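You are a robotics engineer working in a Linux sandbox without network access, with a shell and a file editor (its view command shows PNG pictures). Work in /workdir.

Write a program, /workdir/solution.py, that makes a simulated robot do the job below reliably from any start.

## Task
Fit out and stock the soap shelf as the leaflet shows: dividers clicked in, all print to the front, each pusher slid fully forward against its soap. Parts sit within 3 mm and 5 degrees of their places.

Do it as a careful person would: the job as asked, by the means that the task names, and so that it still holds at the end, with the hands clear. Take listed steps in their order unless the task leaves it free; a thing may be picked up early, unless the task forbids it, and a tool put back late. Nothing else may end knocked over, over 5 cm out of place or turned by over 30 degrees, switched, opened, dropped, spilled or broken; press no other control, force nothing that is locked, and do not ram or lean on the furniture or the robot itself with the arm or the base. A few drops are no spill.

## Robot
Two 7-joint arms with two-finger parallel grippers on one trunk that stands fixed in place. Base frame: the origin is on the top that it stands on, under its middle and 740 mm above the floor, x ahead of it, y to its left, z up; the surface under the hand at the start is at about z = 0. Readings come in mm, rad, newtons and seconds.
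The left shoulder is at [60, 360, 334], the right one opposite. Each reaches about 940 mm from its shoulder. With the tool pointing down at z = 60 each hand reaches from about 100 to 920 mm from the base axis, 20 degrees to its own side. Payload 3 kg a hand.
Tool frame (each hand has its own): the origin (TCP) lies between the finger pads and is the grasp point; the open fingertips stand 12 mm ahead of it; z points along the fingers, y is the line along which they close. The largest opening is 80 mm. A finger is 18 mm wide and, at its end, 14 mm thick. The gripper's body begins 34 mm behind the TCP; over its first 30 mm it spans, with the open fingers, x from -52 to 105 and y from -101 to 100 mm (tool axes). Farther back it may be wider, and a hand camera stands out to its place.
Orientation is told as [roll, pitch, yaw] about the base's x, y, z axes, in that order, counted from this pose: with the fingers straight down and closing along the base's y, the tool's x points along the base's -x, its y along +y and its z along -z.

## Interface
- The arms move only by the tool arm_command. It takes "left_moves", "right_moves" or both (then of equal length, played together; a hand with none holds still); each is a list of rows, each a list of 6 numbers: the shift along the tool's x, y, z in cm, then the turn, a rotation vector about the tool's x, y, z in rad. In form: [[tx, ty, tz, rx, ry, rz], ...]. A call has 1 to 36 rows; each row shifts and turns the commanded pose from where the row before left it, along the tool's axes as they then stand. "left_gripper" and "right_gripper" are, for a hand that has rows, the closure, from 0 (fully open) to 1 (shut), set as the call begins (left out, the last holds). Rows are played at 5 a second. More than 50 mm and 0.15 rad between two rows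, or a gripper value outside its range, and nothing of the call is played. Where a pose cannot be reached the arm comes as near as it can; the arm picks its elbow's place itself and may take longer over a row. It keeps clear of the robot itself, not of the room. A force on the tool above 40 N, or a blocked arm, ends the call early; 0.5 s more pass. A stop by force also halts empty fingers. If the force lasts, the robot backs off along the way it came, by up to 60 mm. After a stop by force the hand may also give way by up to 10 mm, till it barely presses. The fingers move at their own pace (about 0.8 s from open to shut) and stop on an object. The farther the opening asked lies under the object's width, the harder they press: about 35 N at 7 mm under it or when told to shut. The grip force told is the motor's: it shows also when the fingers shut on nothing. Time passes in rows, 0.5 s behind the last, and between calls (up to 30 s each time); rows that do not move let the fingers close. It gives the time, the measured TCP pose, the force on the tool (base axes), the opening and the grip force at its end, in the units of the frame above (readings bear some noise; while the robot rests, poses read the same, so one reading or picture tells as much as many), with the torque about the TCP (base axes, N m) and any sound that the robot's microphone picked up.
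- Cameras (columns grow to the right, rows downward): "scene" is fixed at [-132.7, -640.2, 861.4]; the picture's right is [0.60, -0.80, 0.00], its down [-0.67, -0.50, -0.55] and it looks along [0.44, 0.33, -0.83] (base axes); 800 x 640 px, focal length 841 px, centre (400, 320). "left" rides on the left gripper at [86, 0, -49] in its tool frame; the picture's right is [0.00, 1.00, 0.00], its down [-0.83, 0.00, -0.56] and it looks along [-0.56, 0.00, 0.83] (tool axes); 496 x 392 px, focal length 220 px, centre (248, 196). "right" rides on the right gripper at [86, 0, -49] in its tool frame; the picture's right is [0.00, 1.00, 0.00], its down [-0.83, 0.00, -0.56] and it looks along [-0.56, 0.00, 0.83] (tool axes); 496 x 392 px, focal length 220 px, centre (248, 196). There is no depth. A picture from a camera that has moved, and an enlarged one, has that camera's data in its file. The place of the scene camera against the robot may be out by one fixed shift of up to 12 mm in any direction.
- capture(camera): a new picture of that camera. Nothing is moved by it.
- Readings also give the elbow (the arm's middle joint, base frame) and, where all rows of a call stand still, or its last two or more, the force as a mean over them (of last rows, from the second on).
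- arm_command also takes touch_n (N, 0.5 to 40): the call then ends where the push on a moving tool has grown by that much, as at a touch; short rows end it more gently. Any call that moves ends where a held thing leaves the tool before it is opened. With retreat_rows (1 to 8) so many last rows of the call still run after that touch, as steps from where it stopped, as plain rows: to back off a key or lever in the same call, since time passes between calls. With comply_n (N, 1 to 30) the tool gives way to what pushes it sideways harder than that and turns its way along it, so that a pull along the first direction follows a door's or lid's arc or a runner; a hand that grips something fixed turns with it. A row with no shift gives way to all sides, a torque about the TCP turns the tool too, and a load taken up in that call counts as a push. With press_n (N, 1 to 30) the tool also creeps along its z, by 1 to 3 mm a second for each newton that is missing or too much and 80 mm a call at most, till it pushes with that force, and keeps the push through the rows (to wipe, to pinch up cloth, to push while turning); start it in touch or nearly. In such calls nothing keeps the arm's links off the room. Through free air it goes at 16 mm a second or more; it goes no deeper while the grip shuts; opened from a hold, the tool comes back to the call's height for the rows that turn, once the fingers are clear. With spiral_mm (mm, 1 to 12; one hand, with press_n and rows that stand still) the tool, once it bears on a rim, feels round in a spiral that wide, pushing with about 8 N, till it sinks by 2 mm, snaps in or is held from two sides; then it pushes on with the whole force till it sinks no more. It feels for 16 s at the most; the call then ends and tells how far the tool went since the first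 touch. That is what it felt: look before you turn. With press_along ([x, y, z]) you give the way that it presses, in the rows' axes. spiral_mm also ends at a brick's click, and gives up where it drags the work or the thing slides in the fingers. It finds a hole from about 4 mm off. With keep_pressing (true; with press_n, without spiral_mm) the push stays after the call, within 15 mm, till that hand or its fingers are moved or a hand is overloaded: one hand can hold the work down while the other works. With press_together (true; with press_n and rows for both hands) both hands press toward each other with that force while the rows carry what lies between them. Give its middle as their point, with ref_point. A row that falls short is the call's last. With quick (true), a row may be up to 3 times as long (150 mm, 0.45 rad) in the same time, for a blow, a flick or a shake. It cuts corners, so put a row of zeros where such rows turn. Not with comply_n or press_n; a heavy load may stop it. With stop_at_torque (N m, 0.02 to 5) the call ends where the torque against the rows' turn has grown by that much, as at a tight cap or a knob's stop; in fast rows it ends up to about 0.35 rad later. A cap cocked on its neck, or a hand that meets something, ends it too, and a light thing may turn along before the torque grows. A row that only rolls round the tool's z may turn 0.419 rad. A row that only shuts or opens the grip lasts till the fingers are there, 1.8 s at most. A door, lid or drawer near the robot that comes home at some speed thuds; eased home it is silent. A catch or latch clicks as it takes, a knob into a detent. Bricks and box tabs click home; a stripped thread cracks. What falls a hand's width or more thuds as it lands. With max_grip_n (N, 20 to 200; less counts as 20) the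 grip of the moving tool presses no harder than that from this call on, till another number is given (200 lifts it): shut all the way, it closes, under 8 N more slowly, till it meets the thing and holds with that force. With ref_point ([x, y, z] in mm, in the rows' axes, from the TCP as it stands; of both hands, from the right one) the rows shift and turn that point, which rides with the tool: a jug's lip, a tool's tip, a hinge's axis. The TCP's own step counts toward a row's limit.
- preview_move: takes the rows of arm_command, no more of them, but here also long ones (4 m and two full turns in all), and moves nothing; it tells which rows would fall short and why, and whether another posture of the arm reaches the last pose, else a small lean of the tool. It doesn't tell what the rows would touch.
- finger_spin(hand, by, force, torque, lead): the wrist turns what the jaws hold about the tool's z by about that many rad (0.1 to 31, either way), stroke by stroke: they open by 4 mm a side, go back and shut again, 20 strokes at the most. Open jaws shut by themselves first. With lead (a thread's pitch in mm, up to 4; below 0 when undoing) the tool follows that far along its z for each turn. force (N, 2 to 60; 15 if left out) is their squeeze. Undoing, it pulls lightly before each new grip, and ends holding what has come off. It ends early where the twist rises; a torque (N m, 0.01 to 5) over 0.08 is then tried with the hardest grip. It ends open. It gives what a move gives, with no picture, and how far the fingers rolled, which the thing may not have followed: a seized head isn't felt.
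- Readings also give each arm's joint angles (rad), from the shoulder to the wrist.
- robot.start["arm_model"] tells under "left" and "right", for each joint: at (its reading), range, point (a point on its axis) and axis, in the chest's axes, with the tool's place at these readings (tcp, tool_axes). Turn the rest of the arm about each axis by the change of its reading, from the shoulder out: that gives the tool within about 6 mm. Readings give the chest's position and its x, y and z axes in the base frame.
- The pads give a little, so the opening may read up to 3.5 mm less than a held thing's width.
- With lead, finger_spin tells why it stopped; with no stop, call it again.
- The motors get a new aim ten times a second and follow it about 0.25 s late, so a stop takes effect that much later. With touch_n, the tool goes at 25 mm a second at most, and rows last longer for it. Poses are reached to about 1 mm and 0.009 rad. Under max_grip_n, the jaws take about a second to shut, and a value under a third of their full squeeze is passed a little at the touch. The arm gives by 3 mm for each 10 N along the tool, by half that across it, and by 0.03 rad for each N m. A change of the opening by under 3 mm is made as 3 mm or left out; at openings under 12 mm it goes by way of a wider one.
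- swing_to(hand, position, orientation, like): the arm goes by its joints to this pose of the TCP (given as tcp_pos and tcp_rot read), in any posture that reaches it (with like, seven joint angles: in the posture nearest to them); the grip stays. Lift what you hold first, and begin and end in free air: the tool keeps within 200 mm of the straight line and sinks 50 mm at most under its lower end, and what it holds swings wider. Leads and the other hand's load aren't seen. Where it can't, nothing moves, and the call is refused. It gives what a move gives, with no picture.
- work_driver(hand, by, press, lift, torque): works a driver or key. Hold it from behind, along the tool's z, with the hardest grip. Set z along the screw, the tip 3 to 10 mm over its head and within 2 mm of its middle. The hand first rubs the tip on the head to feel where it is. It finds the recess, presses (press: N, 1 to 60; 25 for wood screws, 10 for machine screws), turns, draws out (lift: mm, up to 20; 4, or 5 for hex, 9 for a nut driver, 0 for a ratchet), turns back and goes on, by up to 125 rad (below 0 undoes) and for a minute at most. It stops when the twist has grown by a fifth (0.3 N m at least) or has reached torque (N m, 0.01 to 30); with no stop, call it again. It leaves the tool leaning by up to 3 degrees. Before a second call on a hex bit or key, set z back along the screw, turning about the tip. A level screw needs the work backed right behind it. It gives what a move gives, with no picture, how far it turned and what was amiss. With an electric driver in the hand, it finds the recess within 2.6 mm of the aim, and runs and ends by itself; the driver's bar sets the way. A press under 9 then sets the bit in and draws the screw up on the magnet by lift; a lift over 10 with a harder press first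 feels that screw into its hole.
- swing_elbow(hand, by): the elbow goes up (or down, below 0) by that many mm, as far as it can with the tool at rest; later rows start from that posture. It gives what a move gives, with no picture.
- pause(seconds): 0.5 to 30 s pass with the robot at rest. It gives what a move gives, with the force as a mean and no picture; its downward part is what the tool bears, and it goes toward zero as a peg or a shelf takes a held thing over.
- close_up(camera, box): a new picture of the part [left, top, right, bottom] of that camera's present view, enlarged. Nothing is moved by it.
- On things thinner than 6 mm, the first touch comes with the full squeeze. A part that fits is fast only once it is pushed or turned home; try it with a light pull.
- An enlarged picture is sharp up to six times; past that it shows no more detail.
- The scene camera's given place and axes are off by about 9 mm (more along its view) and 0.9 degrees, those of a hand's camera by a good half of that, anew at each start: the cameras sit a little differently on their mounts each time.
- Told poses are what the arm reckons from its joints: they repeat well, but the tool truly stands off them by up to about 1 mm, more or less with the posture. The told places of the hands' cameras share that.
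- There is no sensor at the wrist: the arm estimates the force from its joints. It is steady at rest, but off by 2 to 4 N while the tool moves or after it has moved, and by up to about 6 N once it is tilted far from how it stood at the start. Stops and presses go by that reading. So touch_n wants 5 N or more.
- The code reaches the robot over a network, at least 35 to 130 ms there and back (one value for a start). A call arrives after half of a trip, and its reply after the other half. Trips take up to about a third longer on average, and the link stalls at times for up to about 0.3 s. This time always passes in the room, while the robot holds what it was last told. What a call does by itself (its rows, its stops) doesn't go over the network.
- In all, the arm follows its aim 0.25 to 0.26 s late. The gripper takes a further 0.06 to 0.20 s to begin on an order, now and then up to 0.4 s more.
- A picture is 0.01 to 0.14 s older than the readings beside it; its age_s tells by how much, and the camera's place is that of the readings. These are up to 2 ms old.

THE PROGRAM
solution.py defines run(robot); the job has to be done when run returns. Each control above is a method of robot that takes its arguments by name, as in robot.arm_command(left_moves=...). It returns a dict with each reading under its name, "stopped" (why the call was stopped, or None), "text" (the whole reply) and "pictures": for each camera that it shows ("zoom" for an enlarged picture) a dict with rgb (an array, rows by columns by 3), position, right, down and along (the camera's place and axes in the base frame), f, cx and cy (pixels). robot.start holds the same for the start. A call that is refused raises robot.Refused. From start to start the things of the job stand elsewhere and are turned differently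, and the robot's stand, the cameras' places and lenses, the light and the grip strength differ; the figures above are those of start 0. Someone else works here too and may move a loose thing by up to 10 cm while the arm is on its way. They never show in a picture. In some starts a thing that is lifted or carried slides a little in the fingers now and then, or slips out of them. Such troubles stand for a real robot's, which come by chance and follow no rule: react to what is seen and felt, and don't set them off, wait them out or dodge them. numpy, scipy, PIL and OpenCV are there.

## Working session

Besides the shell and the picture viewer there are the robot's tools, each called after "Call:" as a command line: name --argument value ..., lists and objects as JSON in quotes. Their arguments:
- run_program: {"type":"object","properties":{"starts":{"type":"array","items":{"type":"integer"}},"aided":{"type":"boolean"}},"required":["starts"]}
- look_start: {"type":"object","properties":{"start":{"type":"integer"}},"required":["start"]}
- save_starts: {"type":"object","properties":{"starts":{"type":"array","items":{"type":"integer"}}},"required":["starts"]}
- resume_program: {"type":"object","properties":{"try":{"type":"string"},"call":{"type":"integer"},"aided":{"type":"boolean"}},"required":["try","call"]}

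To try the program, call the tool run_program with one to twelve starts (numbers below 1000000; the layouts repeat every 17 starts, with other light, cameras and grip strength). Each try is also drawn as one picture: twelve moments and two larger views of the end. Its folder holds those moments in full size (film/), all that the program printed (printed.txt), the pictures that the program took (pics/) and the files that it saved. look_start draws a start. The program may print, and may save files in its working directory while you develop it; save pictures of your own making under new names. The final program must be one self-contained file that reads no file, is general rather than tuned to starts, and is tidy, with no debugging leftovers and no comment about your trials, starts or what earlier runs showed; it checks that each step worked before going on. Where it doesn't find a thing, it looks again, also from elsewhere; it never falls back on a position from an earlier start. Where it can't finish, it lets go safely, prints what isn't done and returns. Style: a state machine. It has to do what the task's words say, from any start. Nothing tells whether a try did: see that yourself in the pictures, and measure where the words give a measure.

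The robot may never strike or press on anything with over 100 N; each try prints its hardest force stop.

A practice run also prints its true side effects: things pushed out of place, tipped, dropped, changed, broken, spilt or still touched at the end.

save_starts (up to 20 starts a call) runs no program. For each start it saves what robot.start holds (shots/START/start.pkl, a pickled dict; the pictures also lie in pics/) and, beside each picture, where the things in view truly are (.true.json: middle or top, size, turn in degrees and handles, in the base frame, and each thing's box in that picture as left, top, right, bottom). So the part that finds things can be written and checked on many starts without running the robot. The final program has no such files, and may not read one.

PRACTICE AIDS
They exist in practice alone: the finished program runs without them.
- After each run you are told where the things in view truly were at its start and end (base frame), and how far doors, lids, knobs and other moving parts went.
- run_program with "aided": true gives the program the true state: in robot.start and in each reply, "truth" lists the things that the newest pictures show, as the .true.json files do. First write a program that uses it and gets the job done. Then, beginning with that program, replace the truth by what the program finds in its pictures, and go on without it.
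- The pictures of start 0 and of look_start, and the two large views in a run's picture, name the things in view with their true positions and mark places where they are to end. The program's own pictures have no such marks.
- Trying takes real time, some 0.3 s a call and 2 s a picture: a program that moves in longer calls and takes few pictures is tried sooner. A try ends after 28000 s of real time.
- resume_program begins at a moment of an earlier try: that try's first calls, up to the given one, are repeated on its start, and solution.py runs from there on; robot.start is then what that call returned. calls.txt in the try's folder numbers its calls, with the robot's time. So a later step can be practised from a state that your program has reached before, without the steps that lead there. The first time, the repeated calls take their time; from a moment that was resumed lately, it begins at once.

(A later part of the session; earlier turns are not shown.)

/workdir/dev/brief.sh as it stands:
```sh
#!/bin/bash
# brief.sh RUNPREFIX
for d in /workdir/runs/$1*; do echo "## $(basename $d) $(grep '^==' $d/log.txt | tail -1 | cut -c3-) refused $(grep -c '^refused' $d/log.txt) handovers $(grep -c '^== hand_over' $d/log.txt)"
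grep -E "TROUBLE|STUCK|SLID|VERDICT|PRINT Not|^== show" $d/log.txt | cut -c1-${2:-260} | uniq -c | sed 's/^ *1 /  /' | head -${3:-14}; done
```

```bash
cd /workdir; cat src/70_job.py
```

```text
# ----------------------------------------------------------------------------------- the job

WHOLE_TABLE = (0, 720, -720, 720, 3.0)
CALIBRATION = ((0, 0, 250, 90), (1.5, 0, 250, -90), (2.8, 0, 250, 90),     # yaw, lean, distance, side step
               (0, 25, 380, -90), (-1.5, 0, 250, -90), (-2.8, 0, 250, 90))
SEARCH = ((0, 0), (0, 1.6), (0, -1.6), (1.1, 0), (-1.1, 0), (2.2, 0), (-2.2, 0),
          (0, 3.4), (0, -3.4), (3.4, 0), (-3.4, 0))
MOST_TROUBLES = 30
UPRIGHT = {SIGN: 3.4, TICKET: 2.1}     # how far a top may stand from the middle of its slot


class Stuck(Exception):
    """The job cannot be finished."""


class Job(Crew):
    """The state machine. Each state is a method that returns the next state."""

    def __init__(self, robot):
        super().__init__(robot)
        self.refused, self.steps = robot.Refused, leaflet_steps()
        self.outlooks, self.views, self.calibrated = list(OUTLOOKS), [], []
        self.wanted, self.dislodged, self.barred = [], [], collections.defaultdict(set)
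        self.part = self.place = self.leg = self.busy = None
        self.leaning, self.leans, self.misses = {}, collections.defaultdict(list), collections.Counter()
        self.troubles = self.setbacks = self.inspections = 0

    def run(self, state):
        while state:
            DEV.state(self, state)  # dev
            try:
                state = state()
            except (Trouble, self.refused) as why:
                DEV.log('TROUBLE', why)  # dev
                print(f'{why}; trying again')
                self.troubles, self.setbacks = self.troubles + 1, self.setbacks + 1
                state = (self.recover if self.troubles < MOST_TROUBLES else
                         self.give_up if self.troubles < MOST_TROUBLES + 3 else self.report)
            except Stuck as why:
                DEV.log('STUCK', why)  # dev
                print(why)
                self.troubles, state = MOST_TROUBLES, self.give_up

    # ---- finding the things

    def survey(self):
        """Look over the table, each time from new points."""
        if not self.outlooks:
            raise Stuck('not all the things of the job are to be seen')
        if not self.views:
            for arm in self.arms:
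                arm.glide(raised(arm.pose, 400 - arm.pose[2, 3]))
        self.views += self.look_over(self.outlooks.pop(0))
        if not (self.locate(self.scene.shelf) and self.locate(self.scene.leaflet)):
            return self.survey
        self.unseen = [unseen(0, 740, -700, 700, 165)]
        return self.calibrate

    def locate(self, thing):
        """Find a thing in the views of the table, or else from close by where it seems likeliest."""
        scene = self.scene
        if thing.stands() or scene.find(thing, self.views, Ground(*WHOLE_TABLE)):
            return True
        views = self.look_round(scene.likeliest, 330)
        return bool(views) and scene.find(thing, views, ground_round(scene.likeliest))

    def calibrate(self):
        """Learn how each camera sits on its hand, from views of the shelf all round."""
        shelf = self.scene.shelf
        middle = apply(shelf.pose, (-15, 0, RAIL_Z))
        for arm in (arm for arm in self.arms if arm not in self.calibrated):
            views = []
            self.park(arm.other)
            for yaw, lean, distance, aside in CALIBRATION:
                if self.visit(arm, [viewpoint(middle, distance + more, yaw * less, lean) @ frame(y=y)
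                                    for y in (aside, 0) for less in (1, 0.85) for more in (0, 50)]):
                    views.append(arm.look(shelf.corners(18)))
            self.park(arm)
            if not self.scene.calibrate(arm.camera, views):
                shelf.seat, self.views = None, []
                return self.survey
            self.calibrated.append(arm)
        return self.take_stock

    def take_stock(self):
        """Find the holders, and with them the parts in them, and the soap."""
        scene = self.scene
        scene.find(scene.leaflet, self.views, Ground(*WHOLE_TABLE))
        if not all([self.locate(thing) for thing in (scene.stand, scene.rack, scene.holder, *scene.boxes)]):
            return self.survey
        scene.name_tickets(self.views)
        DEV.scene(self)  # dev
        self.unseen, self.outlooks, self.views = [], None, []
        return self.next_step

    def search(self):
        """Find a part that has fallen or been moved, and see what else has changed there."""
        scene, part = self.scene, self.scene.lost()[0]
        was_at = apply(part.last_seen[0], part.shape.middle)
        for point, reach in self.likely_spots(part):
            x, y = point[:2]
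            self.unseen = [unseen(x - 150, x + 150, y - 150, y + 150, 150)]
            views = self.look_round(point * (1, 1, 0), 330)
            if scene.hunt(part, views, point, reach):
                middle, corners = part.middle(), part.corners(25)
                scene.review(views, point, reach, part)
                scene.lose(part, part.last_seen[-1])
                if scene.hunt(part, self.look_round(middle, 270, corners), middle, 40):
                    self.unseen = []
                    if np.linalg.norm(part.middle() - was_at) > 8:
                        self.barred[part].clear()
                    self.note_if_placed(part)
                    return self.next_step
        raise Stuck(f'the {part.name} is not to be found')

    def likely_spots(self, part):
        yield apply(part.last_seen[0], part.shape.middle), 230
        for outlooks in OUTLOOKS[:2]:
            hunt = Hunt(self.look_over(outlooks), part, self.scene.things())
            for seed in hunt.seeds(np.array([200.0, 0, 0]), 700, 3):
                yield seed, 120

    def note_if_placed(self, part):
        """A part that has come to stand in an empty place of its own may stay there."""
        for place in itertools.chain(*self.steps):
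            distance, angle = apart(self.scene.shelf.pose @ place.seat, part.pose)
            if (place.takes(part) and not place.filled() and part.shape is not DIVIDER
                    and len(part.flips) == 1 and distance < 4 and angle < 0.07 + MOST_LEAN.get(part.shape, 0)):
                place.fill(part, self.scene.shelf)

    # ---- choosing what to do

    def next_step(self):
        if self.scene.lost():
            return self.search
        for step in self.steps:
            self.wanted = [place for place in step if not place.filled()]
            if self.wanted:
                return self.push if self.wanted[0].shape is PUSHER else self.choose
        return self.inspect

    def planner(self, part, place):
        return Planner(self.arms, self.busy, self.obstacles(part), part,
                       self.scene.shelf.pose @ place.seat, place.rim, self.barred[part])

    def choose(self):
        """Settle on a part, its place, the arm and the grip. What has fallen comes first."""
        free = [part for part in self.scene.parts if part.host is not self.scene.shelf]
        firsts = {place.flavour: place for place in reversed(self.wanted)}.values()
        fallen = [part for part in free if part.last_seen]
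        for parts, places in ((fallen, self.wanted), (free, firsts), (free, self.wanted)):
            planners = [(self.planner(part, place), place)
                        for place, part in itertools.product(places, parts) if place.takes(part)]
            best = np.inf, None, None, None
            for way, good_enough in ((Planner.direct, 0), (Planner.relayed, HAND_OVER_COST + 5)):
                for planner, place in planners:
                    if best[0] > good_enough + 3.5:
                        best = min(best, (*way(planner), planner.part, place), key=lambda plan: plan[0])
            if best[1]:
                _, (self.leg, *_), self.part, self.place = best
                DEV.log('  plan', self.part.name, self.part.pose[:2, 3].round(), self.place.name, 'cost %.1f' % best[0], [(l.arm.side, l.grip.label, l.short, round(l.lift)) for l in best[1]])  # dev
                return self.approach
        fallen = [part for part in fallen if any(place.takes(part) for place in self.wanted)] or fallen
        self.part = min(fallen, key=self.dislodged.count, default=None)
        if self.part and self.dislodged.count(self.part) < 5:
            return self.dislodge
        if any(self.barred.values()):
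            self.barred.clear()
            raise Trouble(f'no grip has served for the {self.wanted[0].name}')
        raise Stuck(f'no grip serves for the {self.wanted[0].name}')

    def dislodge(self):
        """Draw a fallen part that cannot be gripped into the open, with a fingertip on top of it."""
        part = self.part
        self.dislodged.append(part)
        arm, ends = self.reach_in(drags(part, self.obstacles(part), np.random.default_rng(len(self.dislodged))))
        if arm:
            start, shift = ends
            DEV.log('   drag', part.name, part.middle(), shift[:3, 3], angles_of(start @ FINGERS_DOWN))  # dev
            self.scene.lose(part, shift @ part.pose)
            if arm.glide(raised(start, 8), 5, touch_n=7):
                raise Trouble(f'the fingers met something over the {part.name}')
            arm.glide(raised(start, -6), 2, touch_n=7)
            DEV.log('   touched', arm.pose[:3, 3] - start[:3, 3], arm.force)  # dev
            arm.glide(raised(arm.pose, -3))
            arm.glide(shift @ arm.pose, 5, touch_n=15)
            DEV.log('   dragged', arm.pose[:3, 3] - start[:3, 3], arm.force)  # dev
            arm.move(above(arm.pose, 75), 10)
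            self.back_off()
        return self.next_step

    # ---- taking a part

    def approach(self):
        """Go above the part and see whether it is still where it was."""
        scene, part, (_, arm, grip, opening, _, lift) = self.scene, self.part, self.leg
        self.busy, planned = arm, part.pose
        self.park(arm.other, planned)
        arm.jaws(opening)
        if not self.go(arm, path_from(planned @ grip.tool, lift)):
            self.barred[part].add(('take', arm, grip.kind))
            return self.choose
        if part.host:
            views = [arm.look(part.host.corners(10))]
            seen = scene.sight(part.host, views, (10, 10, 1, 0, 0, 0.06)) is not None
        else:
            seen = scene.sight_part(part, [arm.look(part.corners(16))], 10, 0.2)
        if not seen:
            self.miss(part)
        distance, angle = apart(planned, part.pose)
        return self.choose if distance > 12 or angle > 0.2 else self.grasp

    def grasp(self):
        scene, part, (_, arm, grip, opening, _, lift) = self.scene, self.part, self.leg
        self.barred[part].add(('take', arm, grip.kind))
        arm.move(above(part.pose @ grip.tool, grip.overlap + 14))
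        pose = scene.pose_of(part, [arm.look(part.corners(1))], 3, 0.04)
        if pose is None:
            self.miss(part)
        take = pose @ grip.tool
        arm.move(above(take, grip.overlap + 5))
        stopped = arm.glide(above(take, -3 * grip.pinch), 2 if grip.pinch else 5, touch_n=7)
        if stopped and (not grip.pinch or arm.pose[2, 3] > take[2, 3] + 3):
            raise Trouble(f'the fingers met something beside the {part.name}')
        if not self.close_on(arm, grip, pose):
            arm.jaws(opening)
            scene.lose(part)
            raise Trouble(f'the fingers did not close on the {part.name}')
        self.barred[part].clear()
        part.last_seen, start = [pose], arm.pose
        arm.move(above(start, 30), 8)
        arm.move(above(start, lift), 20)
        return self.hold

    def miss(self, part):
        """The first time a look round may clear it up; the second time the part is searched for."""
        self.misses[part] += 1
        if self.misses[part] % 2 == 0:
            self.scene.lose(part)
        raise Trouble(f'the {part.name} is not where it was')

    def close_on(self, arm, grip, pose):
        """Shut the fingers on the part, and tell whether they have it."""
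        arm.jaws(0, 20 if grip.edgewise else 200)
        DEV.log('   closed', arm.width, arm.force, step_of(inverse(grip.tool) @ inverse(pose) @ arm.pose))  # dev
        if abs(arm.width - grip.width) > 2.5:
            return False
        self.part.seat, self.part.host = grip.squared(inverse(arm.pose) @ pose), arm
        arm.load, arm.grip, self.busy = self.part, grip, arm
        return True

    # ---- with the part in a hand

    def hold(self):
        """See how the part sits in the hand, and find the way on from there."""
        arm, part = self.busy, self.part
        if not self.scene.sight_load(part, [arm.look(part.corners(8))], first=True) and self.setbacks > 1:
            self.set_down(arm)
            raise Trouble(f'the {part.name} is not to be made out in the hand')
        if len(part.flips) > 1:
            return self.show
        distance, angle = apart(arm.grip.tool, inverse(part.seat))
        grip = arm.grip if distance < 3 and angle < 0.06 else arm.grip.at(part.seat)
        planner = self.planner(part, self.place)
        self.leg = planner.leg('give', arm, grip)
        if self.leg:
            return self.carry
        for passes in PASSES:
            legs = planner.onward(arm, grip, passes)[1]
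            if legs:
                self.leg = legs[0]
                self.barred[part].add(('pass', grip.kind, self.leg.grip.kind))
                DEV.log('  onward', [(l.arm.side, l.grip.label, l.short, round(l.lift)) for l in legs])  # dev
                return self.hand_over
        self.set_down(arm)
        raise Trouble(f'the {part.name} cannot be put in as it is held')

    def show(self):
        """Let the other camera see on which side the print is."""
        arm, part = self.busy, self.part
        doubts = len(part.flips)
        face = PRINTS[part.shape][0]
        if self.meet(arm, [face @ viewpoint(np.zeros(3), 170, yaw, 0) for yaw in np.arange(8) * np.pi / 4]):
            views = [arm.other.look(part.corners(10))]
            self.scene.sight_load(part, views, first=True)
            self.park(arm.other, arm.pose)
        if len(part.flips) == doubts:
            part.flips = part.flips[:1]
        return self.hold

    def hand_over(self):
        """Pass the part to the other hand, which takes it as it has to be put in."""
        giver, part, (_, taker, grip, *_) = self.busy, self.part, self.leg
        taker.jaws(grip.wide)
        if not self.meet(giver, [grip.tool]):
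            return self.hold
        pose = part.pose
        for back, shift in ((60, 8), (grip.overlap + 8, 3)):
            pose = self.scene.pose_in_air(part, pose, [taker.look(part.corners(8))], shift)
            taker.move(behind(pose @ grip.tool, back), 15)
        if taker.glide(pose @ grip.tool, 5, touch_n=7):
            raise Trouble(f'the {taker.side} hand met something beside the {part.name}')
        giver.load = None
        if not self.close_on(taker, grip, pose):
            giver.load = part
< truncated lines 308-313 >
...  return self.hold

    def set_down(self, arm):
        """Lower the load onto a free spot of the table, and let go of it."""
        part, ground, things = arm.load, Ground(180, 560, -480, 481, 40.0), self.obstacles()
        spots = ground.xy[ground.clear_of(blocks_of(things), part.shape.high.max() / 2 + 70, 5)
                          & ~ground.clear_of([table_under(things, 150)], 0, -1)]
        for x, y in sorted(spots, key=lambda spot: np.linalg.norm(spot - arm.pose[:2, 3]))[:12]:
            tool = frame(x, y, 0, yaw_of(arm.pose @ FINGERS_DOWN)) @ FINGERS_DOWN
            tool = raised(tool, -min(part.shape.foot(tool @ part.seat), -12))
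            self.park(arm.other, tool)
            if self.go(arm, path_from(tool, SAFE_Z)):
                arm.move(raised(tool, 15))
                break
        arm.glide(raised(arm.pose, -5 - part.shape.foot(part.pose)), 5, touch_n=7)
        self.scene.lose(part)
        arm.load = None
        arm.jaws(arm.grip.wide)

    # ---- putting it into the shelf

    def carry(self):
        arm, part = self.busy, self.part
        goal = self.scene.shelf.pose @ self.place.seat
        self.park(arm.other, goal)
        if self.go(arm, path_from(goal @ inverse(part.seat), self.leg.lift)):
            return self.insert
        self.barred[part].add(('give', arm, self.leg.grip.kind))
        return self.hold

    def shelf_seen(self, views, spread):
        """The shelf's pose as these pictures have it; after a setback, else as the look round had it."""
        pose = self.scene.sight(self.scene.shelf, views, spread)
        if pose is None and not self.setbacks:
            raise Trouble('the shelf is not where it was')
        return self.scene.shelf.pose if pose is None else pose

    def insert(self):
        """Line the part up over its place and feel it in, trying a little to each side if need be."""
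        arm, part, place, short = self.busy, self.part, self.place, self.leg.short
        depth = place.rim - place.seat[2, 3]
        goal = self.shelf_seen([arm.look(self.scene.shelf.corners(0))],
                               (8, 8, 2, 0.005, 0.005, 0.03)) @ place.seat
        views = [arm.look(part.corners(8))]
        if arm.grip.width < 10 and (self.setbacks or part.shape is not DIVIDER):
            views += self.look_across(arm)
        planned = part.pose
        if not self.scene.sight_load(part, views, first=len(views) > 1) and self.setbacks < 3:
            raise Trouble(f'the {part.name} does not sit in the hand as it did')
        if apart(planned, part.pose)[1] > 0.2:
            return self.hold
        if arm.glide(goal @ frame(z=depth + 10) @ inverse(part.seat), 5, touch_n=9):
            raise Trouble(f'the {part.name} met something over its place')
        views = [arm.look(), arm.look(part.corners(8))]
        goal = self.shelf_seen(views, (2, 2, 2, 0.005, 0.005, 0.01)) @ place.seat
        self.scene.sight_load(part, views[1:])

        def height():
            return (inverse(goal) @ part.pose)[2, 3]

        def sink(by, pace, **options):
            return arm.glide(raised(arm.pose, -by), pace, **options)

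        enough, arm.snapped = max(short + 1, depth - 5), False
        for dx, dy in SEARCH:
            for over in (5, 3, 1.5):
                if (arm.glide(goal @ frame(dx, dy, depth + over) @ inverse(part.seat), 3, touch_n=10)
                        and height() > depth + 5.5 and self.setbacks < 4):
                    raise Trouble(f'the {part.name} met something over its place')
            sink(height() - (short or -6), 4 if part.shape is BOX else 2, touch_n=7)
            DEV.log('   touched', part.name, (dx, dy), (inverse(goal) @ part.pose)[:3, 3], depth)  # dev
            if height() > enough and part.shape is not BOX:
                sink(7, 1, touch_n=20 if part.shape is DIVIDER else 13, comply_n=1)
                DEV.log('   complied', (inverse(goal) @ part.pose)[:3, 3])  # dev
            if arm.snapped or -4 < height() < enough:
                break
            arm.glide(raised(arm.pose, depth + 5 - min(0, height())), 4)
            self.scene.sight_load(part, [arm.look(part.corners(8))])
        else:
            if self.setbacks:
                self.barred[part].add(('give', arm, self.leg.grip.kind))
            raise Trouble(f'the {part.name} did not go in')
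        if part.shape is DIVIDER:
            for force in (27, 36):
                if not arm.snapped:
                    sink(height() + force / 2, 1.5, touch_n=force)
            if not arm.snapped and height() > 1.5:
                raise Trouble('the divider did not click in')
        elif height() > short + 1:
            sink(height() - (short or -3), 2, touch_n=10)
            if height() > short + 5 and self.setbacks < 2:
                raise Trouble(f'the {part.name} did not go all the way in')
        DEV.log('   seated', (inverse(goal) @ part.pose)[:3, 3], DEV.text[:40])  # dev
        if part.shape is STOP:     # with its foot at the rear of the slot it cannot fall against the soap
            arm.glide(goal @ frame(1.2) @ inverse(goal) @ arm.pose)
        return self.release

    def release(self):
        arm, part, scene = self.busy, self.part, self.scene
        arm.load, part.last_seen = None, []
        self.place.fill(part, scene.shelf)
        arm.jaws(self.leg.opening)
        start = arm.pose
        arm.move(above(start, 30), 10)
        arm.glide(above(start, self.leg.lift - 10))
        if part.shape is not DIVIDER and scene.gone(part, [arm.look(part.corners(5))]):
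            scene.lose(part)
            raise Trouble(f'the {part.name} does not stand in its place')
        self.setbacks = 0
        return self.next_step

    # ---- with the shut fingers

    def reach_in(self, ways, opening=0):
        """Bring a hand to the top of the easiest of the first ways: each is a cost, a path out and an aim.

        Gives the arm and that aim, or nothing twice.
        """
        things, options = self.obstacles(), []
        for (cost, path, aim), arm in itertools.product(itertools.islice(ways, 40), self.arms):
            space = Space(arm, things, arm.balls(opening), arm.other.rest_for(path[0]))
            cost += space.postures(path)[1].min(initial=np.inf) + crowding(path[0])
            if np.isfinite(cost):
                options.append((cost + 0.4 * (arm is not self.busy), arm, path, aim))
        for _, arm, path, aim in by_cost(options)[:6]:
            self.busy = arm
            self.park(arm.other, path[0])
            arm.jaws(opening)
            if self.go(arm, path):
                return arm, aim
        return None, None

    def push(self):
        """Slide a pusher forward with the shut fingers until its soap stands at the front."""
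        scene, place = self.scene, self.wanted[0]
        pusher = next(pusher for pusher in scene.pushers if place.takes(pusher))
        ways = []
        for yaw in (0, np.pi):
            behind_it = frame(PUSHER.high[0] + 9, 0, 77 - RUNNER_Z, yaw) @ FINGERS_DOWN
            start, end = pusher.pose @ frame(5) @ behind_it, scene.shelf.pose @ place.seat @ behind_it
            path = [between(end, start, share) for share in (0, 0.33, 0.66)] + path_from(start, 65)
            ways.append((0, path, behind_it))
        arm, behind_it = self.reach_in(ways)
        if not arm:
            raise Trouble(f'there is no way to the {pusher.name}')
        shelf = self.shelf_seen([arm.look()], (8, 8, 2, 0.005, 0.005, 0.03))
        start = shelf @ pusher.seat @ frame(5) @ behind_it
        arm.move(raised(start, 20))
        if arm.glide(start, 5, touch_n=7):
            raise Trouble(f'the fingers met something behind the {pusher.name}')
        end = shelf @ place.seat @ frame(-3) @ behind_it
        for _ in range(6):
            stopped = arm.glide(end, 4, touch_n=6)
            DEV.log('   pushed', (inverse(shelf @ place.seat @ behind_it) @ arm.pose)[:3, 3], arm.force)  # dev
            if not stopped or apart(arm.pose, end)[0] < 6:
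                break
        reached = arm.pose
        arm.glide(shelf @ frame(4) @ inverse(shelf) @ arm.pose)
        arm.glide(raised(arm.pose, 70))
        for box in scene.contents(scene.shelf):
            if box.shape is BOX and box.flavour == place.flavour:
                box.seat[0, 3] = LANE_FRONT + (16 if box.seat[0, 3] < -30 else 48)
        place.fill(pusher, scene.shelf)
        shelf = self.shelf_seen([arm.look()], (8, 8, 2, 0.005, 0.005, 0.03))
        left = (inverse(shelf @ place.seat) @ reached @ inverse(behind_it))[0, 3]
        DEV.log('   pusher left', left)  # dev
        if left > 2:
            pusher.seat = frame(left) @ place.seat
            raise Trouble(f'the {pusher.name} is not fully forward')
        return self.next_step

    # ---- the end, and troubles

    def inspect(self):
        """Look at the finished shelf from all sides."""
        self.inspections += 1
        if self.inspections > 6:
            raise Stuck('the shelf does not pass the last look')
        middle, self.leaning = self.scene.shelf.middle(), {}
        self.scene.review(self.look_round(middle, 380, self.scene.shelf.corners(50)), middle, 150)
        return self.next_step if self.scene.lost() else self.gauge

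    def gauge(self):
        """See from straight above how the sign and the tickets stand in their loose slots."""
        scene, shelf = self.scene, self.scene.shelf
        self.leaning = {}
        for shape, x, z in ((SIGN, SIGN_X, 130), (TICKET, TICKET_X, STRIP_Z)):
            plates = [part for part in scene.contents(shelf) if part.shape is shape]
            arm = self.hover(apply(shelf.pose, (x, 0, z)), yaw_of(shelf.pose))
            view = arm.look(np.concatenate([part.corners(15) for part in plates]))
            seen = scene.sight(shelf, [view], (4, 4, 2, 0.005, 0.005, 0.02))
            for part in plates:
                lean = scene.lean_of(part, shelf.pose if seen is None else seen, arm.look(part.corners(10)))
                if lean is None:
                    scene.lose(part)
                elif abs(lean) > UPRIGHT[shape]:
                    self.leaning[part] = lean
        return self.next_step if scene.lost() else self.straighten

    def hover(self, point, yaw):
        """Bring a camera straight over a point, and give its arm."""
        poses = [viewpoint(point, distance, yaw + quarter * np.pi / 2, 20 * (1 - quarter % 2))
                 for distance in (200, 260) for quarter in (1, -1, 0, 2)]
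        for arm in sorted(self.arms, key=lambda arm: arm is not self.busy):
            self.park(arm.other, frame(*point))
            if self.visit(arm, poses):
                self.busy = arm
                return arm
        raise Trouble('there is no way to look down on the shelf')

    def straighten(self):
        """Set the plates that lean upright, the sign last. Each try learns from those before it."""
        parts = [part for part in self.leaning if len(self.leans[part]) < 8]
        for part in [part for part in parts if part.shape is not SIGN] or parts:
            self.leans[part].append(np.sign(self.leaning[part]))
            amend = -0.7 * sum(self.leans[part][1:])
            if part.shape is SIGN:
                self.rock(part, 1.2 + amend)
            else:      # tipped back first, a ticket has its foot at the front wall of the slot
                self.tip(part, -1, 2.7 + amend)
                self.tip(part, 1, -1.2 + amend)
        return self.gauge if parts else self.finish

    def rock(self, sign, rest):
        """Tip the sign forward between open fingers, which sets its foot against the slot's rear wall,
        and then back until its top is so far behind the slot's middle."""
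        tools = [frame(0, 0, SIGN.height, yaw) @ FINGERS_DOWN for yaw in (np.pi / 2, -np.pi / 2)]
        arm, tool = self.reach_in([(0, path_from(sign.pose @ tool, 75), tool) for tool in tools], 34)
        if arm:
            arm.move(raised(sign.pose @ tool, 20))
            if not arm.glide(sign.pose @ tool, 4, touch_n=7):
                slack = (arm.width - 3) / 2
                for top in (-9 - slack, slack - 3):
                    arm.glide(sign.pose @ frame(top) @ tool, 2, touch_n=7)
                arm.ease(sign.pose @ frame(slack + rest) @ tool)
                arm.glide(sign.pose @ tool, 3)
            arm.move(raised(arm.pose, 70), 10)

    def tip(self, ticket, side, rest):
        """Push a ticket's top with the shut fingers from one side, to so far behind its slot's middle."""
        shelf, things, aside = self.scene.shelf.pose, self.obstacles(ticket), frame(8 * side)
        ways = by_cost((cost + crowding(shelf @ end), [shelf @ end, *path_from(shelf @ aside @ end, 75)], end)
                       for cost, end in nudges(ticket.seat @ frame(rest), side))
        ways = (way for way in ways if min(hand_room(things, pose, 0, (0, 20, 45)) for pose in way[1][:2]) > 2)
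        arm, end = self.reach_in(ways)
        if arm:
            DEV.log('   shelf was', shelf[:3, 3])  # dev
            shelf = self.shelf_seen([arm.look()], (4, 4, 2, 0.005, 0.005, 0.02))
            DEV.log('   shelf seen', shelf[:3, 3])  # dev
            start, end = shelf @ aside @ end, shelf @ end
            arm.move(raised(start, 12))
            if not arm.glide(start, 4, touch_n=7):
                arm.ease(end)
                DEV.log('   nudged', ticket.name, side, arm.pose[:3, 3], step_of(end)[3:])  # dev
                arm.glide(between(start, end, 0.3), 1)
            arm.move(raised(arm.pose, 70), 10)

    def get_clear(self):
        """Open the fingers from which a part has slipped, and back off."""
        for arm in (arm for arm in self.arms if arm.has_lost_load()):
            self.scene.lose(arm.load, self.scene.shelf.pose @ self.place.seat, *arm.load.last_seen)
            arm.load = None
            arm.jaws(arm.grip.loose)
        self.back_off()

    def recover(self):
        """Get clear, see how things stand where the trouble was, and go on from there."""
        self.get_clear()
        if self.outlooks is not None:
            return self.survey
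        if not self.scene.lost():
            point = self.busy.pose[:3, 3] * (1, 1, 0)
            self.scene.review(self.look_round(point, 330), point, 230)
        return self.hold if self.busy.load else self.next_step

    def give_up(self):
        """Let go safely of what is held."""
        self.get_clear()
        for arm in (arm for arm in self.arms if arm.load):
            self.set_down(arm)
            self.back_off()
        return self.finish

    def finish(self):
        for arm in self.arms:
            self.park(arm)
        return self.report

    def report(self):
        missing = [place.name for place in itertools.chain(*self.steps) if not place.filled()]
        missing += [f'{part.name} (it leans)' for part in self.leaning]
        print('Not done: ' + ', '.join(missing) if missing else 'The shelf is fitted out and stocked.')
```

```bash
cd /workdir; dev/brief.sh 060 200 22; ls runs/060_start434 | head -20
```

```text
## 060_start432  report  call 1076 t=1683 real=1102 refused 0 handovers 2
  TROUBLE the divider has slipped out of the left hand
      2    SLID
  TROUBLE the lemon soap did not go all the way in
  TROUBLE the lemon soap has slipped out of the left hand
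      2    SLID
  TROUBLE the right hand did not get where it should
  TROUBLE the lemon ticket has slipped out of the right hand
  VERDICT ['divider ?', 'front stop [-0.9  0.3  0. ] tilt 5 yaw -0']
## 060_start433  report  call 938 t=1386 real=952 refused 6 handovers 0
     SLID
  TROUBLE the sign is not where it was
  VERDICT ['divider ?', 'front stop [-0.9 -0.3 -0. ] tilt 5 yaw -0']
## 060_start434  report  call 1917 t=3113 real=1962 refused 4 handovers 11
  TROUBLE the divider has slipped out of the right hand
      4 TROUBLE the divider is not where it was
      4 TROUBLE the fingers met something beside the divider
  TROUBLE the divider has slipped out of the left hand
      5 TROUBLE the fingers met something beside the divider
  TROUBLE the divider is not where it was
     SLID
  TROUBLE the front stop did not go all the way in
      2    SLID
  TROUBLE the rose soap has slipped out of the left hand
     SLID
  TROUBLE the lemon ticket has slipped out of the left hand
  VERDICT ['divider ?', 'divider ?', 'front stop [-1.5  0.3  0. ] tilt 5 yaw 0']
## 060_start435  report  call 885 t=1359 real=939 refused 2 handovers 4
  VERDICT ['divider ?', 'front stop [-1.7  0.6  0. ] tilt 5 yaw -0']
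## 060_start436  report  call 802 t=1182 real=859 refused 6 handovers 0
  VERDICT ['divider ?']
## 060_start437  report  call 1342 t=2014 real=1348 refused 2 handovers 3
     SLID
      2 TROUBLE the front stop did not go all the way in
  TROUBLE the front stop met something over its place
     SLID
  TROUBLE the front stop met something over its place
  TROUBLE the front stop did not go in
     SLID
  TROUBLE the lemon ticket does not stand in its place
  VERDICT ['divider ?', 'ocean ticket [-1.2 -0.4  0.5] tilt 5 yaw 0']
## 060_start438  report  call 783 t=1192 real=873 refused 2 handovers 2
  VERDICT ['divider ?', 'rose ticket [-0.4  1.1  0.5] tilt 4 yaw 1', 'ocean ticket [-0.6  0.1  0.5] tilt 4 yaw -0']
## 060_start439  report  call 834 t=1234 real=941 refused 7 handovers 2
  VERDICT ['divider ?']
## 060_start440  report  call 792 t=1219 real=827 refused 1 handovers 0
  VERDICT ['divider ?', 'front stop [-0.8 -0.5  0. ] tilt 4 yaw -0']
## 060_start441  report  call 828 t=1298 real=916 refused 0 handovers 0
  VERDICT ['divider ?']
## 060_start446  report  call 895 t=1412 real=1044 refused 2 handovers 3
     SLID
  VERDICT ['divider ?', 'front stop [-0.7  0.5  0. ] tilt 4 yaw -0', 'front stop [-1.2  1.5  0. ] tilt 4 yaw -0']
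## 060_start448  report  call 990 t=1618 real=1171 refused 3 handovers 7
      2    SLID
  VERDICT ['divider ?', 'front stop [-1. -0.  0.] tilt 4 yaw -0']
calls.txt
end_truth.pkl
f001_rack.pkl
f002_resting_divider.pkl
f003_hunt.pkl
f004_rack.pkl
f005_holder.pkl
f006_review_divider.pkl
f015_hunt.pkl
f016_resting_divider.pkl
f017_resting_divider.pkl
f018_held_divider.pkl
f019_offered_divider.pkl
f020_offered_divider.pkl
f021_held_divider.pkl
f022_shelf.pkl
f023_held_divider.pkl
f024_shelf.pkl
f025_held_divider.pkl
f026_rack.pkl
```

```bash
cd /workdir; cat src/60_scene.py
```

```text
# ------------------------------------------------------------------------ what stands where

FACING_ROBOT = np.radians(np.arange(-60, 61, 2))
ANY_WAY = np.radians(np.arange(-90, 90, 10))
STORED_LOOKS = {DIVIDER: ('ridge', (56,)), STOP: ('dark', (22, 34, 46)),
                TICKET: ('flavour', (22, 33)), SIGN: ('red', (112, 130, 150))}
MOST_LEAN = {TICKET: 0.15, STOP: 0.09, SIGN: 0.07}      # what the play of a slot allows


class Scene:
    """All that is known of the things on the table, and how they are found in pictures."""

    def __init__(self):
        self.shelf = Thing('shelf', SHELF, None)
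        self.leaflet = Thing('leaflet', LEAFLET, None)
        self.rack = Thing('rack', RACK, None)
        self.holder = Thing('holder', HOLDER, None)
        self.stand = Thing('stand', STAND, None)
        self.pushers = [Thing(f'{f} pusher', PUSHER, frame(PUSHER_HOME, y, RUNNER_Z), self.shelf, f)
                        for f, y in LANE_Y.items()]
        self.boxes = [Thing(f'{f} soap', BOX, None, None, f) for f in FLAVOURS * 2]
        self.parts = self.boxes + [Thing('sign', SIGN, frame(z=STORED_Z), self.stand)]
        self.parts += [Thing('divider', DIVIDER, frame(0, y, STORED_Z), self.rack)
                       for y in (-54, -18, 18, 54)]
        self.parts += [Thing('front stop', STOP, frame(x, 0, STORED_Z), self.holder)
                       for x in (20, 60, 100)]
        self.parts += [Thing('ticket', TICKET, frame(x, 0, STORED_Z), self.holder)
                       for x in (-100, -60, -20)]
        self.fixtures = [Thing('post', POST, frame()), Thing('boom', BOOM, frame(z=105, pitch=-0.227)),
                         Thing('wall', Shape([(0, 50, -900, 900, 0, 900)], spacing=500), frame(WALL_X))]
        self.fixtures += [Thing('arm base', ARM_BASE, frame(60, y)) for y in (360, -360)]
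        self.likeliest = None          # the spot that looked most like the thing last looked for

    def things(self, *without):
        """The things whose place is known and that no hand holds."""
        every = [self.shelf, self.leaflet, self.rack, self.holder, self.stand]
        every += self.fixtures + self.pushers + self.parts
        return [t for t in every if t not in without and t.host not in without and t.stands()]

    def contents(self, host):
        return [part for part in self.parts if part.host is host]

    def near(self, pose, *without):
        """Blocks of the things that may hide something at this pose."""
        held = [part for part in self.parts if part.held() and part not in without]
        return blocks_of(t for t in self.things(*without) + held
                         if np.linalg.norm(t.pose[:2, 3] - pose[:2, 3]) < 350)

    def vacant(self, ground, *without):
        """The cells of the ground that other things do not take up."""
        taken = [(t.pose, t.shape.bounds + (0, 0, 0, 0, -50, 50)) for t in self.things(*without)
                 if t.host is None and t.name not in ('post', 'boom', 'leaflet')]
        if self.leaflet.stands():
            taken.append((self.leaflet.pose @ inverse(LEAFLET_SEAT), (0, 400, -210, 210, 0, 50)))
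        return ground.clear_of(taken, 8)

    def best_fit(self, views, thing, shape, spots, spread, least_score, least_support=0.5):
        """Of the spots where a thing's paint is seen, the pose at which its edges fit best too."""
        self.likeliest = spots[0][1][:3, 3]
        fits = [(score, Fit(views, shape, pose, spread, self.near(pose, thing))) for score, pose in spots]
        DEV.log('   candidates', [(round(float(s), 2), round(float(f.support), 2), f.pose[:2, 3].round()) for s, f in fits])  # dev
        fits = [(score + fit.support, fit) for score, fit in fits
                if score > least_score and fit.support > least_support]
        return max(fits, key=lambda entry: entry[0])[1].pose if fits else None

    def find_shelf(self, views, ground):
        strip = ground.column(views, 'green', [STRIP_Z]), [(-124.5, -108.5, -112, 112)]
        score, pose = ground.spots([strip], 12, FACING_ROBOT, 1, 60)[0]
        self.likeliest = pose[:3, 3]
        fits = [Fit([view], SHELF, pose, (20, 25, 9, 0.02, 0.02, 0.06),
                    blocks_of(self.pushers + self.contents(self.shelf)) if self.shelf.stands() else [])
                for view in views]
        fit = max(fits, key=lambda fit: fit.support * min(fit.visible, 400))
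        DEV.log('   shelf', round(score, 2), round(fit.support, 2), fit.visible)  # dev
        if score > 0.2 and fit.support > 0.7 and fit.visible > 120:
            return on_table(fit.pose)
        return None

    def find_leaflet(self, views, ground):
        behind = (ground.xy[..., 0] > self.shelf.pose[0, 3] + 100) & (ground.xy[..., 0] < WALL_X - 110)
        foot = ground.column(views, 'whole white', [8]), [(0, 20, -210, 210)]
        spots = ground.spots([foot], 24, FACING_ROBOT[15:-15], 3, 60, behind)
        return self.best_fit(views, self.leaflet, LEAFLET, [(s, pose @ LEAFLET_SEAT) for s, pose in spots],
                             (10, 35, 4, 0, 0.02, 0.04), 0.3, 0.25)

    def find_holder(self, holder, views, ground):
        """The rack, the holder or the stand, by the parts that are still in it."""
        contents, footprints = self.contents(holder), []
        for shape, (cue, heights) in STORED_LOOKS.items():
            top = np.add(max(shape.blocks, key=lambda block: block[5])[:4], (-1, 1, -1, 1))
            tops = [top + part.seat[:2, 3].repeat(2) for part in contents if part.shape is shape]
            if tops:
                footprints.append((ground.column(views, cue, heights), tops))
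        spots = ground.spots(footprints, 14, FACING_ROBOT, 3, 15, self.vacant(ground, holder))
        along = {RACK: (20, 6), HOLDER: (6, 10), STAND: (6, 25)}[holder.shape]
        return self.best_fit(views, holder, Group(contents), spots, (*along, 0, 0, 0, 0.06), 0.15)

    def find_box(self, box, views, ground):
        column = ground.column(views, 'whole ' + box.flavour, (10, 44, 80))
        spots = ground.spots([(column, [BOX.bounds[:4]])], 10, ANY_WAY, 2, 25,
                             self.vacant(ground, box))
        return self.best_fit(views, box, BOX, spots, (7, 7, 0, 0, 0, 0.3), 0.3)

    def find(self, thing, views, ground):
        """Look for a thing that stands on the table, and note its pose if it is there."""
        if thing.shape is BOX:
            pose = self.find_box(thing, views, ground)
        elif thing in (self.rack, self.holder, self.stand):
            pose = self.find_holder(thing, views, ground)
        else:
            pose = (self.find_shelf if thing is self.shelf else self.find_leaflet)(views, ground)
        DEV.found(thing, pose)  # dev
        if pose is not None:
            thing.put(pose, None)
            if thing.shape is BOX:
                thing.flips = BOX.flips(Z)
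                self.orient(thing, views)
        return pose is not None

    def orient(self, part, views):
        """Of the poses that look alike in outline, keep those that the print allows."""
        if len(part.flips) > 1:
            blocks = self.near(part.pose, part)
            scores = np.array([read_print(views, part, part.pose @ flip, blocks)
                               for flip in part.flips])
            order = np.argsort(-np.nan_to_num(scores, nan=0.3), kind='stable')
            if scores[order[0]] > 0.45 and not scores[order[1]] > scores[order[0]] - 0.18:
                order = order[:1]
            elif np.isnan(scores).any():
                order = [k for k in order if not scores[k] < 0.3]
            DEV.log('   orient', part.name, scores, order)  # dev
            first = part.flips[order[0]]
            part.seat = part.seat @ first
            part.flips = [inverse(first) @ part.flips[k] for k in order]

    def lose(self, part, *also_at):
        part.last_seen = [part.pose, *also_at]
        part.seat = part.host = None

    def lost(self):
        return [part for part in self.parts if part.seat is None]

    def hunt(self, part, views, around, reach):
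        """Look for a part in any attitude, and note its pose if it is there."""
        hunt = Hunt(views, part, self.things(part))
        pose = hunt.run(around, reach, part.last_seen)
        if pose is None and len(views) > 3:
            hunt.drop_dissenter(around, reach)
            pose = hunt.run(around, reach, part.last_seen)
        if pose is None:
            return False
        pose = part.shape.levelled(pose)
        part.put(pose, None)
        flips = part.shape.flips(*((Z,) if part.shape in (DIVIDER, SIGN) else (X, Y, Z)))
        flips.sort(key=lambda flip: -np.trace((pose @ flip)[:3, :3].T @ part.last_seen[-1][:3, :3]))
        part.seat = pose @ flips[0]
        part.flips = [inverse(flips[0]) @ flip for flip in flips[:4 if part.shape in PRINTS else 1]]
        self.orient(part, views)
        DEV.found(part, part.pose)  # dev
        return True

    def sight(self, host, views, spread):
        """Correct the pose of the shelf or of a holder, and give it as seen; None if it isn't there.

        A shelf whose own edges are hidden is known by its dividers, or else taken to be unmoved.
        """
        contents, blocks = self.contents(host), self.near(host.pose, host)
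        if host is self.shelf:
            blocks += blocks_of(self.pushers + contents)
            dividers = [part for part in contents if part.shape is DIVIDER]
            fit = steady_fit(views, SHELF, host.pose, spread, blocks)
            if fit.visible < 150 and dividers:
                fit = steady_fit(views, Group(dividers), host.pose, spread, blocks + blocks_of([host]))
            if fit.visible < 100:
                DEV.log('   shelf hidden')  # dev
                return host.pose
        elif host is self.stand:
            fit = Fit(views, STAND, host.pose, spread, blocks + blocks_of(contents))
        else:
            fit = Fit(views, Group(contents), host.pose, spread, blocks + blocks_of([host]))
        DEV.fit(host.name, fit)  # dev
        if fit.support < 0.6:
            return None
        seen = on_table(fit.pose)
        shift = abs(apply(seen, host.shape.corners) - host.corners(0)).max()
        host.seat = between(host.seat, seen, 0.3) if host is self.shelf and shift < 6 else seen
        return fit.pose

    def pose_of(self, part, views, shift, turn_by):
        """The pose near the known one at which a resting part is seen; None if it isn't there."""
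        if part.host is self.stand:    # edge-on from above, the sign is better known by its stand
            return None if self.sight(self.stand, views, (shift, shift, 1, 0, 0, turn_by)) is None else part.pose
        vertical = abs(part.pose[2, :3])
        spread = np.r_[shift + (1.5 - shift) * vertical, 0.03 + (turn_by - 0.03) * vertical]
        fit = Fit(views, part.shape, part.pose, spread, self.near(part.pose, part), part.shape.middle)
        DEV.fit('resting ' + part.name, fit)  # dev
        return part.shape.levelled(fit.pose) if fit.support > 0.5 else None

    def sight_part(self, part, views, shift, turn_by):
        """Correct the pose of a part that rests by itself, and tell whether it is there."""
        pose = self.pose_of(part, views, shift, turn_by)
        if pose is not None:
            part.put(pose, None)
            self.orient(part, views)
        return pose is not None

    def pose_in_air(self, part, guess, views, shift):
        """The pose of a held part as the other hand's camera sees it."""
        fit = Fit(views, part.shape, guess, np.repeat((shift, shift / 50), 3),
                  self.near(guess, part), part.shape.middle)
        DEV.fit('offered ' + part.name, fit)  # dev
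        if fit.support < 0.5:
            raise Trouble(f'the {part.name} is not seen in the hand')
        return fit.pose

    def sight_load(self, part, views, first=False):
        """Correct the seat of a part that may have slid between the fingers; False if it is in doubt.

        Seen edge-on, a divider tells less and a plain plate nothing; nor does a much hidden part.
        """
        closing, flat_side = abs(part.seat[1, :3]), part.pose[:3, np.argmin(part.shape.high)]
        plain = part.shape is BOX or any(abs(unit(view.pose[:3, 3] - part.middle()) @ flat_side) > 0.3
                                         for view in views)
        others, points = self.near(part.pose, part), apply(part.pose, part.shape.points)
        in_sight, in_view = (sum(view.sees(points, blocks)[1].sum() for view in views)
                             for blocks in (others, []))
        if in_sight < 0.7 * in_view or not (plain or part.shape is DIVIDER):
            return True

        def fit(shift, tilt, sunk=0.0, swung=0.0):
            return Fit(views, part.shape, part.host.pose @ frame(z=sunk, pitch=swung) @ part.seat,
                       np.r_[0.7 + shift * (1 - closing), 0.015 + tilt * closing],
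                       others, inverse(part.seat)[:3, 3])

        still, slid = fit(1.5, 0), fit(12, 0.3)
        if max(still.support, slid.support) < 0.75:
            swings = np.linspace(-2.2, 2.2, 12) if part.host.grip.edgewise and still.support < 0.55 else ()
            slid = max([slid, fit(26, 0.55), fit(6, 0.15, 10), fit(6, 0.15, 18)]
                       + [fit(14, 0.3, 0, swung) for swung in swings], key=lambda fit: fit.support)
        DEV.held(part)  # dev
        DEV.fit('held ' + part.name, still)  # dev
        if slid.support > still.support + 0.05 or still.support < 0.6: DEV.fit('wide ' + part.name, slid)  # dev
        if slid.support > max(0.75, still.support + (0.1 if plain else 0.2)):
            DEV.log('   SLID')  # dev
            part.put(slid.pose, part.host)
        elif first and plain and still.support > 0.7:
            part.put(still.pose, part.host)
        elif plain and still.support < 0.5:
            return False
        self.orient(part, views)
        return True

    def calibrate(self, camera, views):
        """Settle a camera's seat and the shelf's pose on views of it; tell whether they were enough."""
        spread = np.array([28, 28, 28, 0.03, 0.03, 0.04])
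        for share, least in ((1, 0.6), (0.3, 0.7), (0.1, 0.8), (0.1, 0.8)):
            fits = [Fit([view], SHELF, self.shelf.pose, spread * share, blocks_of(self.pushers))
                    for view in views]
            DEV.log('  supports', [round(float(f.support), 2) for f in fits])  # dev
            marks = [mark for fit in fits if fit.support > least for mark in fit.marks]
            if len(marks) < 3:
                return False
            self.shelf.seat = calibrate(camera, self.shelf.pose, marks)
        DEV.log('calibrated', step_of(inverse(camera.drawn) @ camera.mount) * (1, 1, 1, 1e3, 1e3, 1e3), step_of(self.shelf.pose) * (1, 1, 1, 1e3, 1e3, 1e3))  # dev
        return True

    def gone(self, part, views):
        """Whether the pictures show the place where a part should be, but not its edges and paint."""
        others, lean = self.near(part.pose, part), MOST_LEAN.get(part.shape)
        spread = (1.5, 2, 1.5, 0.03, lean, 0.03) if lean and part.host else (4, 4, 2, 0.06, 0.06, 0.08)
        fit = Fit(views, part.shape, part.pose, spread, others, (0, 0, 10))
        if fit.visible < 0.3 * len(part.shape.points):
            return False
        paint = np.concatenate([likeness(view, part)[view.render(part.shape.placed(fit.pose))[0]
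                                                     < view.render(others + view.hands)[0]] for view in views])
        DEV.fit('review ' + part.name, fit, len(views) == 1 or fit.support < 0.5)  # dev
        DEV.log('   paint %.2f' % paint.mean())  # dev
        return fit.support + paint.sum() / (len(paint) + 1) < 0.95

    def lean_of(self, part, shelf, view):
        """How far the top of a plate stands behind the middle of its slot, by its paint from above.

        None if that is more than the slot allows.
        """
        seated = shelf @ part.seat
        others = self.near(seated, part)
        votes, depth = 2 * view.cue(paints_of(part)[0]) - 1, view.render(others + view.hands)[0]
        poses = [seated @ frame(z=10, pitch=lean) @ frame(z=-10)
                 for lean in np.linspace(-1.5, 1.5, 61) * MOST_LEAN[part.shape]]
        pose = max(poses, key=lambda pose: votes[view.render(part.shape.placed(pose))[0] < depth].sum())
        lean = apply(inverse(seated) @ pose, part.shape.height * Z)[0]
        DEV.fit('lean ' + part.name, Fit([view], part.shape, seated, (0.5, 1.5, 0.7, 0.005, 0.2, 0.01), others, (0, 0, 10)))  # dev
        DEV.log('   LEAN', part.name, '%.1f mm' % lean, 'true', (DEV.true_of(part) or {}).get('tilt'))  # dev
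        return None if pose is poses[0] or pose is poses[-1] else lean

    def review(self, views, around, reach, just_found=None):
        """Bring the things near a point up to date. Parts that have left their pose become lost."""
        def within(thing):
            return np.linalg.norm(thing.pose[:2, 3] - around[:2]) < reach

        for host in filter(within, (self.shelf, self.rack, self.holder, self.stand)):
            if host is self.shelf or self.contents(host):
                if self.sight(host, views, (10, 10, 1, 0, 0, 0.08)) is None:
                    self.find(host, views, ground_round(host.pose[:3, 3]))
        loose = [part for part in self.parts if part.stands() and part is not just_found
                 and (part.shape, part.host) != (DIVIDER, self.shelf)]
        for part in [part for part in loose if within(part) and self.gone(part, views)]:
            self.lose(part)

    def name_tickets(self, views):
        """Give each ticket in the holder the flavour whose colour it shows."""
        tickets = [part for part in self.contents(self.holder) if part.shape is TICKET]
        face = np.mgrid[-1.6:2:3.2, -24:25:4, 16:33:4].reshape(3, -1).T
        share = np.zeros((len(tickets), len(FLAVOURS)))
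        for (k, ticket), view in itertools.product(enumerate(tickets), views):
            pixels, seen = view.sees(apply(ticket.pose, face), self.near(ticket.pose))
            if seen.any():
                share[k] += [sample(view.cue(flavour), pixels)[seen].sum() for flavour in FLAVOURS]
        best = max(itertools.permutations(range(3)), key=lambda order: share[range(3), order].sum())
        DEV.log('   tickets', share.round(), best)  # dev
        for ticket, k in zip(tickets, best):
            ticket.flavour, ticket.name = FLAVOURS[k], FLAVOURS[k] + ' ticket'
```

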